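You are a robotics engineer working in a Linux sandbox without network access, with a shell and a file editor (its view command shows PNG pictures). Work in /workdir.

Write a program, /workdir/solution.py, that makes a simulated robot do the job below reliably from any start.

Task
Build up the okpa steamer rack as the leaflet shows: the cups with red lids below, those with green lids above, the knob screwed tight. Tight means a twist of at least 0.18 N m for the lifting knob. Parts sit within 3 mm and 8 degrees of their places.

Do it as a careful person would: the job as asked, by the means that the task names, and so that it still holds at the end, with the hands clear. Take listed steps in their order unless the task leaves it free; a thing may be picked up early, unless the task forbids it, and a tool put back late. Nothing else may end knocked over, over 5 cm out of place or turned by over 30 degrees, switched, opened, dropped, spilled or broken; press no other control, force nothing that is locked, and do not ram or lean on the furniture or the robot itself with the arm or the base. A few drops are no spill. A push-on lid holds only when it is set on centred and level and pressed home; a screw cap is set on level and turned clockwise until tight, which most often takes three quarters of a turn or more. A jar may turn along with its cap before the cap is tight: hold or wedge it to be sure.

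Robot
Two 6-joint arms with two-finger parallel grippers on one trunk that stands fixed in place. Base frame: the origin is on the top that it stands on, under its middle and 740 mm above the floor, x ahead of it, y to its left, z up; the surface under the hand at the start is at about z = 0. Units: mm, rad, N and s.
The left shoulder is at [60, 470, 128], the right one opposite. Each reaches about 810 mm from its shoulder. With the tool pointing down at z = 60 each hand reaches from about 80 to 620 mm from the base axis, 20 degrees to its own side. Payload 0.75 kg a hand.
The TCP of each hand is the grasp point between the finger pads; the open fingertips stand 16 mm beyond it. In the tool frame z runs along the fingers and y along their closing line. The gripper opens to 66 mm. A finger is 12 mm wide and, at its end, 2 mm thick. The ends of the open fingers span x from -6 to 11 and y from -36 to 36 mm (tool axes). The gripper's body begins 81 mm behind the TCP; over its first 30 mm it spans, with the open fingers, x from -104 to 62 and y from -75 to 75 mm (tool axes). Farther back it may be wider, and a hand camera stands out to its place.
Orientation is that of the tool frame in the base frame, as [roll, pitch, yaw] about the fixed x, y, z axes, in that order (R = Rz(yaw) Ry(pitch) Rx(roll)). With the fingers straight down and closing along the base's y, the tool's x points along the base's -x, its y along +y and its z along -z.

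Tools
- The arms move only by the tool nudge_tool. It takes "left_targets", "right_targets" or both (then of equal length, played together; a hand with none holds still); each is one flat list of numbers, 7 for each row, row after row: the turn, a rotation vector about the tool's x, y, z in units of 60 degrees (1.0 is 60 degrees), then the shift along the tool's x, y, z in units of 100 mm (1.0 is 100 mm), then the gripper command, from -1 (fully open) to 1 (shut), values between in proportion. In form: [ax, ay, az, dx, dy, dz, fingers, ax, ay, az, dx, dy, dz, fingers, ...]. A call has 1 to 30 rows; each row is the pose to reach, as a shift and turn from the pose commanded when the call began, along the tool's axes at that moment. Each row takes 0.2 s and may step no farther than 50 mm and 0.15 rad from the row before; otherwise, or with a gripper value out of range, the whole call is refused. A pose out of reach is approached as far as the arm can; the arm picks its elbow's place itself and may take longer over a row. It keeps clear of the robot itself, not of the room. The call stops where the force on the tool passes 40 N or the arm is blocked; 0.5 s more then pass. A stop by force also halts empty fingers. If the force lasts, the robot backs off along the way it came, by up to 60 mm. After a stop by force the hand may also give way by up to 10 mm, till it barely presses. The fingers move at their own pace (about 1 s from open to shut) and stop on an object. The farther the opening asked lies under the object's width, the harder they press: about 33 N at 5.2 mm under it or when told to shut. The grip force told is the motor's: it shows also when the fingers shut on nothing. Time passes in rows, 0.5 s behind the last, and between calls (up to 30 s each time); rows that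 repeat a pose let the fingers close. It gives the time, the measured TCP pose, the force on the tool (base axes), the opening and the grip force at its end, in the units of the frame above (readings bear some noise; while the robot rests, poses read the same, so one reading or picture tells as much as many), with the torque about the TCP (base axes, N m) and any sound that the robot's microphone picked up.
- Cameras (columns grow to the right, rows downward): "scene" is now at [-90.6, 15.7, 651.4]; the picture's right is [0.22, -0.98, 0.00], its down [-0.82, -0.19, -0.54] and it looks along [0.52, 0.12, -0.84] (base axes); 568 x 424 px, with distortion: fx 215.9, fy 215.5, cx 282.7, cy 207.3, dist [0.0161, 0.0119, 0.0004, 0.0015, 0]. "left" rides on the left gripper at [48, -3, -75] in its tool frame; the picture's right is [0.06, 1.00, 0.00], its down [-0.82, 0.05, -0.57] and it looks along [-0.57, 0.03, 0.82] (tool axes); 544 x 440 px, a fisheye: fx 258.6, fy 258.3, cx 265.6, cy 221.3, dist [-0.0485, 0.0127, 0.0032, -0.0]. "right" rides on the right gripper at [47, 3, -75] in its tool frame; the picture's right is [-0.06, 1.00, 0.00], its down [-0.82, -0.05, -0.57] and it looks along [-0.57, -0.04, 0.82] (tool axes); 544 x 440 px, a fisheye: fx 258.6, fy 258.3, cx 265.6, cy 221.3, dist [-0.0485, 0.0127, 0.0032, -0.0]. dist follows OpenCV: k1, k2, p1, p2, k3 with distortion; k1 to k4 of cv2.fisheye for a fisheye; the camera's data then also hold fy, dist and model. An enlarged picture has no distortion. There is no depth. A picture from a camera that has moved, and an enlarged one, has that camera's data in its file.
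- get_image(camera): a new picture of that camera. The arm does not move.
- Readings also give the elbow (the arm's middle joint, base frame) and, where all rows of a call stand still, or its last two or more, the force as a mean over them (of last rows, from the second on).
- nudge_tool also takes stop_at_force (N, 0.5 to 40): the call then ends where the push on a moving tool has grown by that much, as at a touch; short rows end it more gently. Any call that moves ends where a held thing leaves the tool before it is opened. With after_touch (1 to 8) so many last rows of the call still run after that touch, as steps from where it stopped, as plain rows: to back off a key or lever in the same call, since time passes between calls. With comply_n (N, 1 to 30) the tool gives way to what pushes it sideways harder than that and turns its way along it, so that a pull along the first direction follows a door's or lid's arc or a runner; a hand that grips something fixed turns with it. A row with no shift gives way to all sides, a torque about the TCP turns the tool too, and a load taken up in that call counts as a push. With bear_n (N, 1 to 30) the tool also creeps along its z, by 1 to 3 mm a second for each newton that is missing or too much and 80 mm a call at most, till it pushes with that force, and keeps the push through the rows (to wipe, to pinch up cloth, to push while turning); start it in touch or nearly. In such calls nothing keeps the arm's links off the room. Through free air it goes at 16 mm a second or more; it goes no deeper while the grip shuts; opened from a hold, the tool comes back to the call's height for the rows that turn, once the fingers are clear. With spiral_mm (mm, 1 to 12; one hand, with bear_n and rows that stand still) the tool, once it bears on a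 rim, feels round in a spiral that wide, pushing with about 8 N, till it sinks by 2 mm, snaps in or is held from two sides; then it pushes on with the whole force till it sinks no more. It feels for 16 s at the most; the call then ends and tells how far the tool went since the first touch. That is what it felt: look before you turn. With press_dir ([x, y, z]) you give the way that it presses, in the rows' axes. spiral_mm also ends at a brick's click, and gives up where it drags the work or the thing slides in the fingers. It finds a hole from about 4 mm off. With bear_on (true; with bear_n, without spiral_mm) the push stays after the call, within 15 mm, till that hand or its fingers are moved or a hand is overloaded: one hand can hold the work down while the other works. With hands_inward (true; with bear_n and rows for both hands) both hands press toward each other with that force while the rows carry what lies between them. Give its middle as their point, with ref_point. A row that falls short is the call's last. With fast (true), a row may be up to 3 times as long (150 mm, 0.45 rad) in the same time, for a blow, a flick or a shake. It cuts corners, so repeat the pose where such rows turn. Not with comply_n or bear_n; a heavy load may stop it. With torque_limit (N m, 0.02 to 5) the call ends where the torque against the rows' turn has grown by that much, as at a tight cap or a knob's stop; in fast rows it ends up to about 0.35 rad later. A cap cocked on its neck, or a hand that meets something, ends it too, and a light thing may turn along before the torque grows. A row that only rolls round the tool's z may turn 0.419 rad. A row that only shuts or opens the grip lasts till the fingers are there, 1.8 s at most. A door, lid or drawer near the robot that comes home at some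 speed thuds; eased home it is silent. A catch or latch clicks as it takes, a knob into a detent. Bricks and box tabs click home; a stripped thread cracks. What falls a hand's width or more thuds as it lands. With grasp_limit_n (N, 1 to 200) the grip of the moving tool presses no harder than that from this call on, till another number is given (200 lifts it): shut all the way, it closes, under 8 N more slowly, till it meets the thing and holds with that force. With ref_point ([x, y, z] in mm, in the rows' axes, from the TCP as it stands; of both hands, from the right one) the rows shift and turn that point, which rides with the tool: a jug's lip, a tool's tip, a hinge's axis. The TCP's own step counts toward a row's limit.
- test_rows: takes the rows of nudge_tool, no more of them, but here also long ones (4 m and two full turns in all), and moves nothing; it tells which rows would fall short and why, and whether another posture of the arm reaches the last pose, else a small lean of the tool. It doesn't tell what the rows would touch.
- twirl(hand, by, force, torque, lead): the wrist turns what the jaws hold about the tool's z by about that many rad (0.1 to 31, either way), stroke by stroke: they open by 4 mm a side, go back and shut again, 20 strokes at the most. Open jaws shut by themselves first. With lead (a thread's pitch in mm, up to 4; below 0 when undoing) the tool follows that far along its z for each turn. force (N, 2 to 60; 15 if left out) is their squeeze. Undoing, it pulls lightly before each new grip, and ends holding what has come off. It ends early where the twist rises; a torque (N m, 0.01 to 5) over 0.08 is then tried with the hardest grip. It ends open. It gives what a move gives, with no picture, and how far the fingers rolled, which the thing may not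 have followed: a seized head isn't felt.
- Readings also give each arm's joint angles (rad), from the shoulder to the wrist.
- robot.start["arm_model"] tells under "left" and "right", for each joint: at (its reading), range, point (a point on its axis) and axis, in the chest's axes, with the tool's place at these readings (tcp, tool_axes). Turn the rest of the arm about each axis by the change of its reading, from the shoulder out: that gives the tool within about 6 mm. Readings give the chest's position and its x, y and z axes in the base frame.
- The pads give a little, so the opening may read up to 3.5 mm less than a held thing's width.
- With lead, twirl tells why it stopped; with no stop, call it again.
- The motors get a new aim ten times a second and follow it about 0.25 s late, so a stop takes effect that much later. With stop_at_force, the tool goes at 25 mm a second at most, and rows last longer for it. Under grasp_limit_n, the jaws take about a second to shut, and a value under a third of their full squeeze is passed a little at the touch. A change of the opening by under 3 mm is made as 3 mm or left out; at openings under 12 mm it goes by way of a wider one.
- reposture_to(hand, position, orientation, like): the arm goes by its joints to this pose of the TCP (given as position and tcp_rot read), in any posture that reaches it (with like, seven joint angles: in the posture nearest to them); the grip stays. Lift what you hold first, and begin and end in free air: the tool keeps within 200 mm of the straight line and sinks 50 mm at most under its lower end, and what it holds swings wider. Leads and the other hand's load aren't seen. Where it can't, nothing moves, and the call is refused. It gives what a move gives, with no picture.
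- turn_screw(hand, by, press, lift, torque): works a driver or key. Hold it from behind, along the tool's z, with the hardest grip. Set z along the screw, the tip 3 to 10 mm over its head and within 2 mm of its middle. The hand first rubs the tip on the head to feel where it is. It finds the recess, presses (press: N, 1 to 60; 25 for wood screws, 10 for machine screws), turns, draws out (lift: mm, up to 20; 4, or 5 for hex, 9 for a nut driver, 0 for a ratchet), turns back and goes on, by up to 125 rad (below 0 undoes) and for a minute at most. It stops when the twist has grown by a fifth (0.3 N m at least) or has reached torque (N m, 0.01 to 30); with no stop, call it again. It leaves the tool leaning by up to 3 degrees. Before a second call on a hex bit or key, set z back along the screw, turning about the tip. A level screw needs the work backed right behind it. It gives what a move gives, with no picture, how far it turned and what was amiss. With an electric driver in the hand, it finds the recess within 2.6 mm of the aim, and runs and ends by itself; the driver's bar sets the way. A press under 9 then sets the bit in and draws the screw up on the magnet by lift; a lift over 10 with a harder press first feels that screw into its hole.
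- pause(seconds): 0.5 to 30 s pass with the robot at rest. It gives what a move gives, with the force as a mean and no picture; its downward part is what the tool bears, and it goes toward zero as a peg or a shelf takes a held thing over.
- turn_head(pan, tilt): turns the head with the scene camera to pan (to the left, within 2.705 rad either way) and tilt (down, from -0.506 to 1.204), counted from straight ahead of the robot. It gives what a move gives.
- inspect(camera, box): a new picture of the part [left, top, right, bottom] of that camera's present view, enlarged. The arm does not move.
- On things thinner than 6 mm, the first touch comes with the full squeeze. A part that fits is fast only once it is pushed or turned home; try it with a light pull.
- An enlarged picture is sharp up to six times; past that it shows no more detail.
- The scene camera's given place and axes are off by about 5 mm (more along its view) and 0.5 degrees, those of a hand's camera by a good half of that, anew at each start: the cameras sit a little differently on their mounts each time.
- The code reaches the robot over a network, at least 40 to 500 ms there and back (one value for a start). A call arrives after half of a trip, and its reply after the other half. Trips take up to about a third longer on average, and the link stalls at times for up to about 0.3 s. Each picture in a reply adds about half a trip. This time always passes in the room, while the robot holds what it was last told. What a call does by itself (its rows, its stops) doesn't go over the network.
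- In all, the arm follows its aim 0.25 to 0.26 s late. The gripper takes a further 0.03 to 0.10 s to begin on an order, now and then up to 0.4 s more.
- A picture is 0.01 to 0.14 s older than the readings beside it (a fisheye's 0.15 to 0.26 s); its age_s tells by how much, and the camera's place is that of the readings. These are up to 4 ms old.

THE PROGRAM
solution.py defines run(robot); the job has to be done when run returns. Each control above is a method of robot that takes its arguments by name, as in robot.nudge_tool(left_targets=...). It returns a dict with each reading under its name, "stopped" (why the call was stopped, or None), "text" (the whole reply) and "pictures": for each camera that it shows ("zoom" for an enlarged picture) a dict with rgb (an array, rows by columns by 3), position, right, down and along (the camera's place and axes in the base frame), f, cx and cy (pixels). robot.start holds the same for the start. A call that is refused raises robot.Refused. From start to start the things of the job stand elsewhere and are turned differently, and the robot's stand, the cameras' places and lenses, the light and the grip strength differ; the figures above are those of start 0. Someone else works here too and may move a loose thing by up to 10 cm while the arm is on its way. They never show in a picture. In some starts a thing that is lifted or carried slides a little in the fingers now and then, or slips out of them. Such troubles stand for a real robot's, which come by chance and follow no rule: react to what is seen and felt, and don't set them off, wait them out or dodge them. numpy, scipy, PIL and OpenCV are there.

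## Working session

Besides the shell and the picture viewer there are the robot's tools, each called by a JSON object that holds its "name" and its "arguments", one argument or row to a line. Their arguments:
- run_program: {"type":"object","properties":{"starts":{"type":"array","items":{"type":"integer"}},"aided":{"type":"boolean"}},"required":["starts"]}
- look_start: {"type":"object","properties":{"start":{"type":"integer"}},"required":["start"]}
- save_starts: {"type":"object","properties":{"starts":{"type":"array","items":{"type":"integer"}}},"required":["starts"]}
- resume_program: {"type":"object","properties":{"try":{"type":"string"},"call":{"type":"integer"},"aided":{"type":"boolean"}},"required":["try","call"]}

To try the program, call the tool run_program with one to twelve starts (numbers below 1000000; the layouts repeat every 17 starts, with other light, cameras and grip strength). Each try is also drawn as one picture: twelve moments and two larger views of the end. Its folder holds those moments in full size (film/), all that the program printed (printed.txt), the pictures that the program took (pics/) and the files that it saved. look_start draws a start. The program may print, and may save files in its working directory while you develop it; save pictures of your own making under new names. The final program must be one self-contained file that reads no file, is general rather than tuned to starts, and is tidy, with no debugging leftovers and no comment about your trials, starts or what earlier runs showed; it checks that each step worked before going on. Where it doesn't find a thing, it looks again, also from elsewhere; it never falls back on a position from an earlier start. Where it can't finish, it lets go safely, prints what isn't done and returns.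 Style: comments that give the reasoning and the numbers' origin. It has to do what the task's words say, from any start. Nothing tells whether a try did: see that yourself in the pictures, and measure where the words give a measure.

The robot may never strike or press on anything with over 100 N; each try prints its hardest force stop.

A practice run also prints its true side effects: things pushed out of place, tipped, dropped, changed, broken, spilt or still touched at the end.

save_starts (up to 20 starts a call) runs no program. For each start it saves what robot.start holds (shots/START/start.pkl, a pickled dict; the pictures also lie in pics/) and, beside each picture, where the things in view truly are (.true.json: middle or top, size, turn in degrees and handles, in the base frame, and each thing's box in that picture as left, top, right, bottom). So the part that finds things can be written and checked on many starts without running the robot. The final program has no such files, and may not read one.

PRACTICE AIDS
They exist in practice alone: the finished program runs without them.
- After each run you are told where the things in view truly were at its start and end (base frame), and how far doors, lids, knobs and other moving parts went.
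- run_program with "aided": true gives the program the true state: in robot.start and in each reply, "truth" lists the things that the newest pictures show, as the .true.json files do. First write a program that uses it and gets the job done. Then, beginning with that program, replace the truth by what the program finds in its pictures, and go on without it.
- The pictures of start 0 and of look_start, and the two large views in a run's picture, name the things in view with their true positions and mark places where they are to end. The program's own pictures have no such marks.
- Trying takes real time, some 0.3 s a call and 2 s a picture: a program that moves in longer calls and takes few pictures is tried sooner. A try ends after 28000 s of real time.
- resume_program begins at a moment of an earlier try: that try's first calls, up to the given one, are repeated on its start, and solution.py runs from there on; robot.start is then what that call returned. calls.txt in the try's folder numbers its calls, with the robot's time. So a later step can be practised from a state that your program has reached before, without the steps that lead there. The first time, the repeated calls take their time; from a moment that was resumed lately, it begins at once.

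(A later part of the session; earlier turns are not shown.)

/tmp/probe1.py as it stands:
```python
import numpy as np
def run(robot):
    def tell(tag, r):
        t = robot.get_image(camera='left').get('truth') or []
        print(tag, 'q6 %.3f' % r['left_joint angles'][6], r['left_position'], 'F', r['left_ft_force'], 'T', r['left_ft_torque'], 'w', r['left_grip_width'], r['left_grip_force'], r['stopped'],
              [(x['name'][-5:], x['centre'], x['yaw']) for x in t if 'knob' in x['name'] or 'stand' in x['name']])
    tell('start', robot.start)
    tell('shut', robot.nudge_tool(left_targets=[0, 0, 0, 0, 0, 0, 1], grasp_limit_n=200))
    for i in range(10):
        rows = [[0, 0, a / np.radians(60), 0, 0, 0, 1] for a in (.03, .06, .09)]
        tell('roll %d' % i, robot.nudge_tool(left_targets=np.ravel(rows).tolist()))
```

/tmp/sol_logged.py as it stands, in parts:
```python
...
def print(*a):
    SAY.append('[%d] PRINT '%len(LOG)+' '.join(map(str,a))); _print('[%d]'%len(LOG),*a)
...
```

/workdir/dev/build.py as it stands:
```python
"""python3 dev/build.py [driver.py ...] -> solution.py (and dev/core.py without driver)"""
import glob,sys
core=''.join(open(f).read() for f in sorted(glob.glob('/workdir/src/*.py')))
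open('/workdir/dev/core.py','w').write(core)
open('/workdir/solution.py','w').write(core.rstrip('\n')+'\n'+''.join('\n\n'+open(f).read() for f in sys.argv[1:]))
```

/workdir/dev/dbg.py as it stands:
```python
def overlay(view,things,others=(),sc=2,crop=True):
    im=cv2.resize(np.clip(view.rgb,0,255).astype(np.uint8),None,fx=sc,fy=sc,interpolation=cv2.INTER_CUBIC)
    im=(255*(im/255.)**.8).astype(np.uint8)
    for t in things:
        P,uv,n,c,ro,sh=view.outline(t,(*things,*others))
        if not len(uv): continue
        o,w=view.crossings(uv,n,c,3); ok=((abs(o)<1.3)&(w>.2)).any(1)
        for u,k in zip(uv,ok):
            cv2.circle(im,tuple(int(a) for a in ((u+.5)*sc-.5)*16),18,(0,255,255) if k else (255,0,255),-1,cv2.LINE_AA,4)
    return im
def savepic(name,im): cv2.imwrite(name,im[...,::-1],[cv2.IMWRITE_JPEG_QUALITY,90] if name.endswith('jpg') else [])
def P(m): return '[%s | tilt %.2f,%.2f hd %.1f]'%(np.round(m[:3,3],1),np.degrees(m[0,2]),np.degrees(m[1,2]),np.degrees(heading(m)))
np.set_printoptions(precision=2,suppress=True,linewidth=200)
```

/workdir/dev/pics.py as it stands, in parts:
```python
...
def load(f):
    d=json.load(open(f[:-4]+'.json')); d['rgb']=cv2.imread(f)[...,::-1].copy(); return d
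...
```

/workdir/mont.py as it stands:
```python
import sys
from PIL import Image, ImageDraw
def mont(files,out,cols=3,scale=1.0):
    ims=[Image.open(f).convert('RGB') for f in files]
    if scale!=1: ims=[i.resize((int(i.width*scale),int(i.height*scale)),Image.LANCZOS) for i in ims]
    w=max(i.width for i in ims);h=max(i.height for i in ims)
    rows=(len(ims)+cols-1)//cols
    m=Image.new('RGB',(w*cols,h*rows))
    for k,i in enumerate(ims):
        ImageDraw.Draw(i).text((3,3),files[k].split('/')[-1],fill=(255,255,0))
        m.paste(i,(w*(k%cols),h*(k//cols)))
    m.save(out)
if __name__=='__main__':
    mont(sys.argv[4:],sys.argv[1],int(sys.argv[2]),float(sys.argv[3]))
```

{"name": "resume_program", "arguments": {
  "try": "040_start145",
  "call": 574,
  "aided": true
}}

```text
start 145: the program ran to its end; ended at 857 s after 23 calls; force stops 0; side effects: steam knob is still touched; picture: runs/041_start145/film.png
truly, at the start (base frame, mm): steamer stand middle [269.0, 69.0, 80.0], turned 27.0 degrees; steamer tier middle [504.0, 416.0, 24.0], turned 2.0 degrees; red okpa cup middle [273.0, 478.0, 35.0], turned 149.0 degrees; red okpa cup middle [231.0, -259.0, 35.0], turned 129.0 degrees; red okpa cup middle [170.0, 246.0, 26.0], turned 46.0 degrees; red okpa cup middle [348.0, -65.0, 25.0], turned 179.0 degrees; steamer tier middle [419.0, -391.0, 24.0], turned 95.0 degrees; green okpa cup middle [230.0, -347.0, 35.0], turned 89.0 degrees; green okpa cup middle [81.0, 299.0, 26.0], turned -96.0 degrees; green okpa cup middle [233.0, -135.0, 35.0], turned 164.0 degrees; green okpa cup middle [329.0, 248.0, 35.0], turned -149.0 degrees; spacer sleeve middle [466.0, -19.0, 20.0], turned 60.0 degrees; lifting knob middle [498.0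, -116.0, 23.0], turned 149.0 degrees; right cup board middle [353.0, -245.0, 5.0], turned -91.0 degrees; steamer leaflet middle [641.0, 76.0, 133.0], turned -91.0 degrees; left cup board middle [363.0, 352.0, 5.0], turned -89.0 degrees
truly, at the end (base frame, mm): steamer stand middle [273.0, 69.0, 80.0], turned 25.0 degrees; steamer tier middle [273.0, 69.0, 130.0], turned -65.0 degrees; red okpa cup middle [327.0, 50.0, 44.0], turned 100.0 degrees; red okpa cup middle [253.0, 14.0, 44.0], turned -176.0 degrees; red okpa cup middle [217.0, 88.0, 44.0], turned 128.0 degrees; steamer tier middle [273.0, 69.0, 60.0], turned -154.0 degrees; green okpa cup middle [328.0, 49.0, 114.0], turned 82.0 degrees; green okpa cup middle [216.0, 89.0, 114.0], turned -77.0 degrees; green okpa cup middle [253.0, 14.0, 114.0], turned 176.0 degrees; green okpa cup middle [292.0, 125.0, 114.0], turned -170.0 degrees; lifting knob middle [273.0, 69.0, 159.0], turned 154.0 degrees; left cup board middle [363.0, 352.0, 5.0], turned -89.0 degrees; right cup board middle [353.0, -245.0, 5.0], turned -91.0 degrees; steamer leaflet middle [641.0, 76.0, 133.0], turned -91.0 degrees
start q6 0.745 [268.3, 64.0, 170.3] F [-0.2, 1.4, 0.9] T [0.0, -0.21, 0.1] w 35.2 16.5 None [('stand', [272.0, 69.0, 80.0], 27.0), (' knob', [272.0, 69.0, 159.0], 178.0)]
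shut q6 0.744 [268.3, 64.0, 170.3] F [2.3, -2.7, 1.0] T [0.14, 0.22, 0.06] w 34.8 32.0 None [('stand', [272.0, 69.0, 80.0], 27.0), (' knob', [272.0, 69.0, 159.0], 178.0)]
roll 0 q6 0.672 [268.3, 63.9, 170.3] F [1.6, -2.8, 0.0] T [0.05, 0.12, 0.29] w 34.8 32.2 None [('stand', [272.0, 69.0, 80.0], 27.0), (' knob', [272.0, 69.0, 159.0], 174.0)]
roll 1 q6 0.583 [268.3, 63.9, 170.3] F [1.7, -5.9, -0.5] T [0.25, 0.0, 0.4] w 34.8 31.9 None [('stand', [272.0, 69.0, 80.0], 27.0), (' knob', [272.0, 69.0, 159.0], 169.0)]
roll 2 q6 0.501 [268.3, 63.9, 170.3] F [0.0, -2.1, 0.3] T [0.15, -0.01, 0.53] w 34.8 32.3 None [('stand', [272.0, 69.0, 80.0], 27.0), (' knob', [272.0, 69.0, 159.0], 164.0)]
roll 3 q6 0.414 [268.2, 63.9, 170.3] F [-0.9, 1.0, -0.2] T [-0.16, 0.01, 0.53] w 35.0 32.1 None [('stand', [272.0, 69.0, 80.0], 27.0), (' knob', [272.0, 69.0, 159.0], 162.0)]
roll 4 q6 0.311 [268.0, 63.9, 170.2] F [0.3, -1.7, 0.1] T [0.0, 0.05, 0.33] w 34.5 31.3 None [('stand', [272.0, 69.0, 80.0], 27.0), (' knob', [272.0, 69.0, 159.0], 162.0)]
roll 5 q6 0.213 [267.9, 64.3, 170.1] F [-1.2, 0.2, 0.8] T [-0.14, 0.05, 0.21] w 33.9 28.4 None [('stand', [272.0, 69.0, 80.0], 27.0), (' knob', [272.0, 69.0, 159.0], 162.0)]
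roll 6 q6 0.141 [267.8, 64.3, 170.1] F [-0.1, -0.6, 0.0] T [-0.09, 0.04, 0.43] w 33.4 27.2 None [('stand', [272.0, 69.0, 80.0], 27.0), (' knob', [272.0, 69.0, 159.0], 161.0)]
roll 7 q6 0.059 [267.6, 64.3, 170.3] F [-3.2, 2.7, -0.8] T [-0.16, -0.09, 0.63] w 33.4 26.9 None [('stand', [272.0, 69.0, 80.0], 27.0), (' knob', [272.0, 69.0, 159.0], 160.0)]
roll 8 q6 -0.033 [267.6, 64.8, 170.3] F [-2.9, 2.2, -0.8] T [-0.16, -0.04, 0.67] w 33.4 27.7 None [('stand', [272.0, 69.0, 80.0], 27.0), (' knob', [272.0, 69.0, 159.0], 156.0)]
roll 9 q6 -0.119 [267.7, 65.1, 169.9] F [-1.3, 2.9, 0.3] T [-0.09, 0.12, 0.67] w 33.7 28.2 None [('stand', [273.0, 69.0, 80.0], 25.0), (' knob', [273.0, 69.0, 159.0], 154.0)]
```

```bash
cd /workdir && cp solution.py /tmp/probe1.py; cp /tmp/sol_clean_040.py solution.py
```

```text
(no output)
```

```bash
cd /workdir && md5sum solution.py && mkdir -p /tmp/ends && rm -f /tmp/ends/* && for d in runs/040_start*; do s=${d##*start}; f=$(ls $d/pics/*_zoom.png | sort -V | tail -1); cp $f /tmp/ends/$s.png; done; python3 mont.py /tmp/m.png 4 0.8 /tmp/ends/*.png
```

```text
6206c6c3af82a01b90669ef6754c9fda  solution.py
```

View /tmp/m.png

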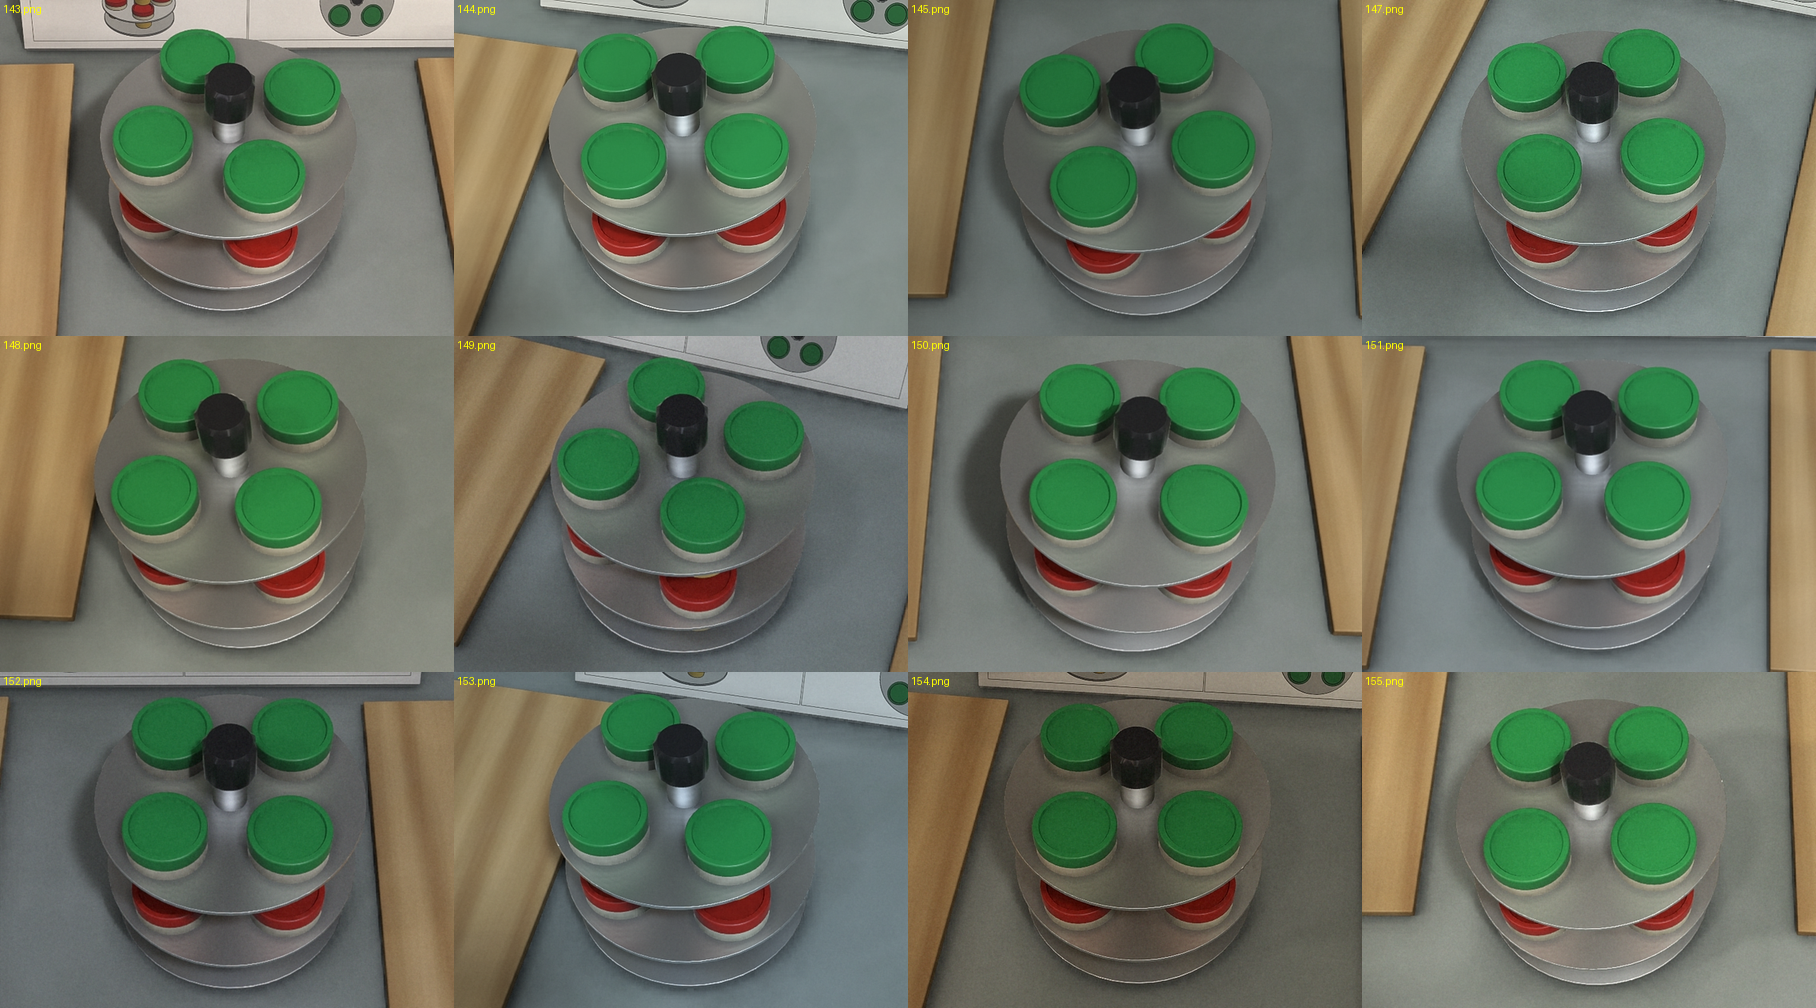

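View /workdir/runs/040_start155/film.png

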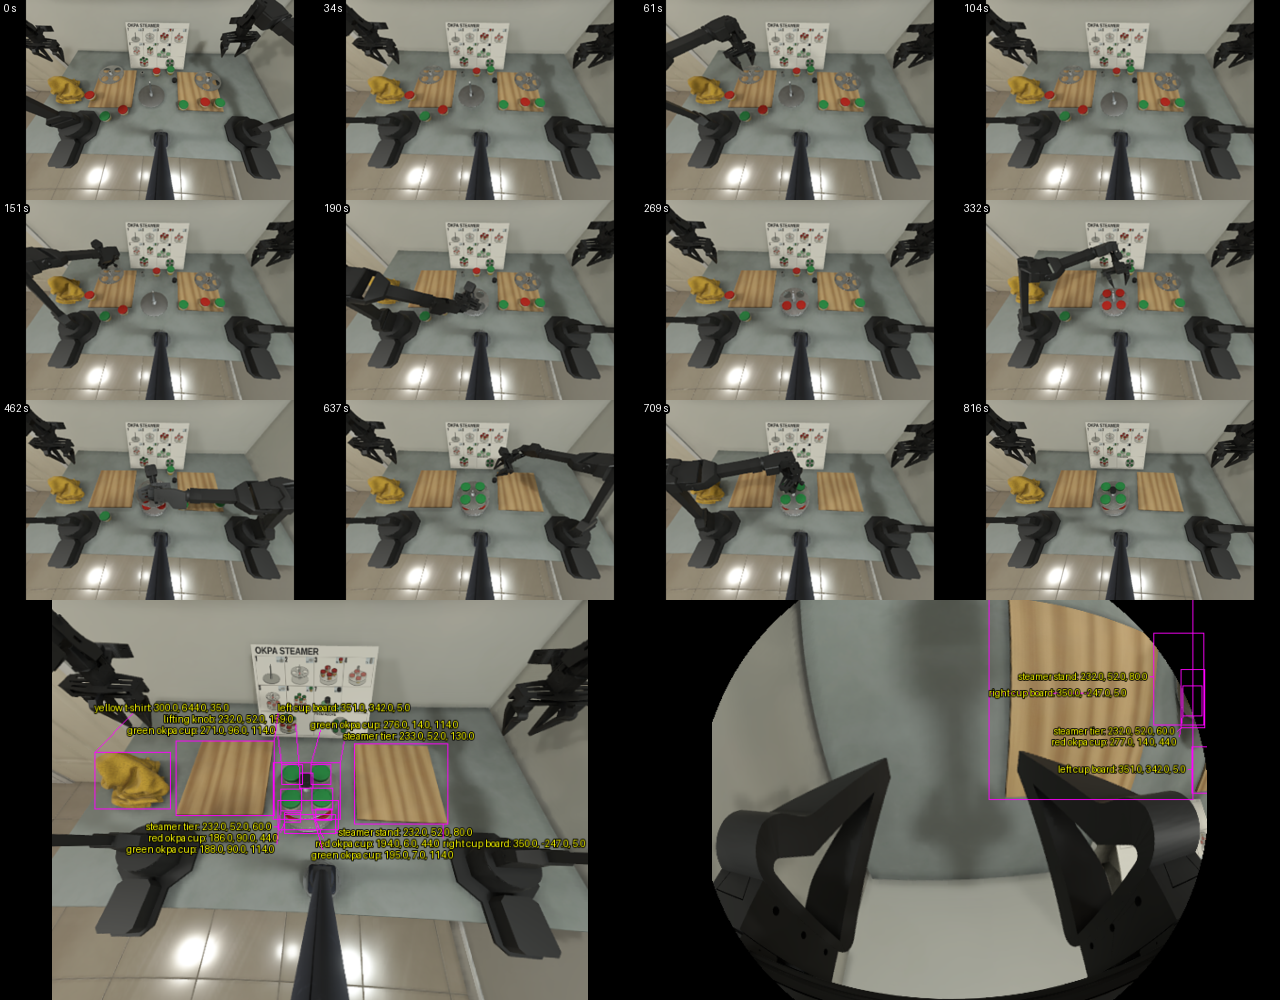

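```bash
cd /workdir/runs/040_start155 && awk '$2>=45 && $2<=112 {printf "%s:%s:%s  ", $1,$2,$4} END{print ""}' calls.txt; ls pics/*.png | sort -V | sed -n 55,110p | xargs -n1 basename | tr '\n' ' '; for f in $(ls pics/*_left.json | sort -V | head -9); do python3 -c "
import json;d=json.load(open('$f'));print('$f',d.get('position'))"; done
```

```text
39:47.5:inspect  40:48.5:reposture_to  41:50.4:nudge_tool  42:50.6:get_image  43:54.8:nudge_tool  44:55.0:get_image  45:61.1:nudge_tool  46:62.2:nudge_tool  47:62.4:get_image  48:65.5:nudge_tool  49:65.7:get_image  50:70.9:nudge_tool  51:71.1:get_image  52:72.1:inspect  53:73.9:pause  54:77.6:nudge_tool  55:79.3:pause  56:79.5:inspect  57:79.8:inspect  58:80.0:inspect  59:80.3:inspect  60:80.6:inspect  61:81.0:inspect  62:81.2:inspect  63:81.5:inspect  64:82.3:inspect  65:83.4:inspect  66:85.4:inspect  67:86.4:reposture_to  68:88.3:nudge_tool  69:88.5:get_image  70:89.4:inspect  71:93.0:nudge_tool  72:93.2:get_image  73:98.1:nudge_tool  74:98.3:inspect  75:98.6:inspect  76:98.9:inspect  77:99.2:inspect  78:99.5:inspect  79:99.8:inspect  80:100.1:inspect  81:100.4:inspect  82:101.2:inspect  83:103.8:reposture_to  84:105.7:nudge_tool  85:105.9:get_image  86:110.1:nudge_tool  87:110.3:get_image  
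084_zoom.png 086_left.png 089_zoom.png 090_zoom.png 091_zoom.png 092_zoom.png 093_zoom.png 094_zoom.png 095_zoom.png 096_zoom.png 097_zoom.png 101_right.png 104_right.png 108_right.png 110_right.png 113_right.png 114_zoom.png 116_right.png 117_zoom.png 120_right.png 123_zoom.png 124_zoom.png 125_zoom.png 126_zoom.png 127_zoom.png 128_zoom.png 129_zoom.png 130_zoom.png 131_zoom.png 132_zoom.png 135_left.png 136_zoom.png 138_left.png 139_zoom.png 144_left.png 145_zoom.png 146_zoom.png 148_left.png 149_zoom.png 153_left.png 154_zoom.png 156_left.png 157_zoom.png 169_left.png 170_zoom.png 174_zoom.png 177_left.png 178_zoom.png 180_left.png 181_zoom.png 185_left.png 186_zoom.png 187_zoom.png 190_left.png 191_zoom.png 193_left.png pics/000_left.json [348.7, 612.6, 282.9]
pics/050_left.json [307.6, 422.5, 305.5]
pics/053_left.json [418.3, 490.5, 259.4]
pics/057_left.json [337.7, 259.5, 288.3]
pics/059_left.json [257.1, 109.8, 309.7]
pics/062_left.json [242.7, 151.9, 261.0]
pics/082_left.json [305.9, 428.2, 305.5]
pics/086_left.json [416.3, 490.9, 264.7]
pics/135_left.json [433.2, 311.5, 135.3]
```

```bash
cd /workdir/runs/040_start155/pics && ls *.png | sort -V | sed -n 38,56p | tr '\n' ' '; python3 /workdir/mont.py /tmp/m.png 4 0.75 057_left.png 059_left.png 062_left.png $(ls *_zoom.png | sort -V | awk -F_ '$1>62 && $1<66' | head -1)
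```

```text
053_left.png 057_left.png 059_left.png 062_left.png 063_zoom.png 068_zoom.png 069_zoom.png 070_zoom.png 071_zoom.png 072_zoom.png 073_zoom.png 074_zoom.png 075_zoom.png 076_zoom.png 077_zoom.png 079_zoom.png 082_left.png 084_zoom.png 086_left.png 
```

View /tmp/m.png

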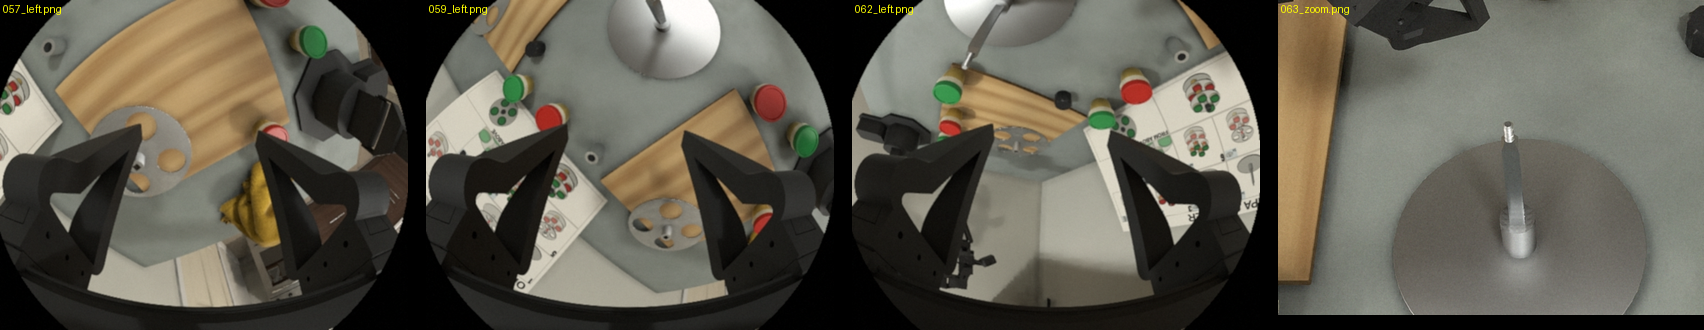

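```bash
cd /workdir && python3 dev/build.py dev/dbg.py dev/rec.py dev/x8.py
```

```text
(no output)
```

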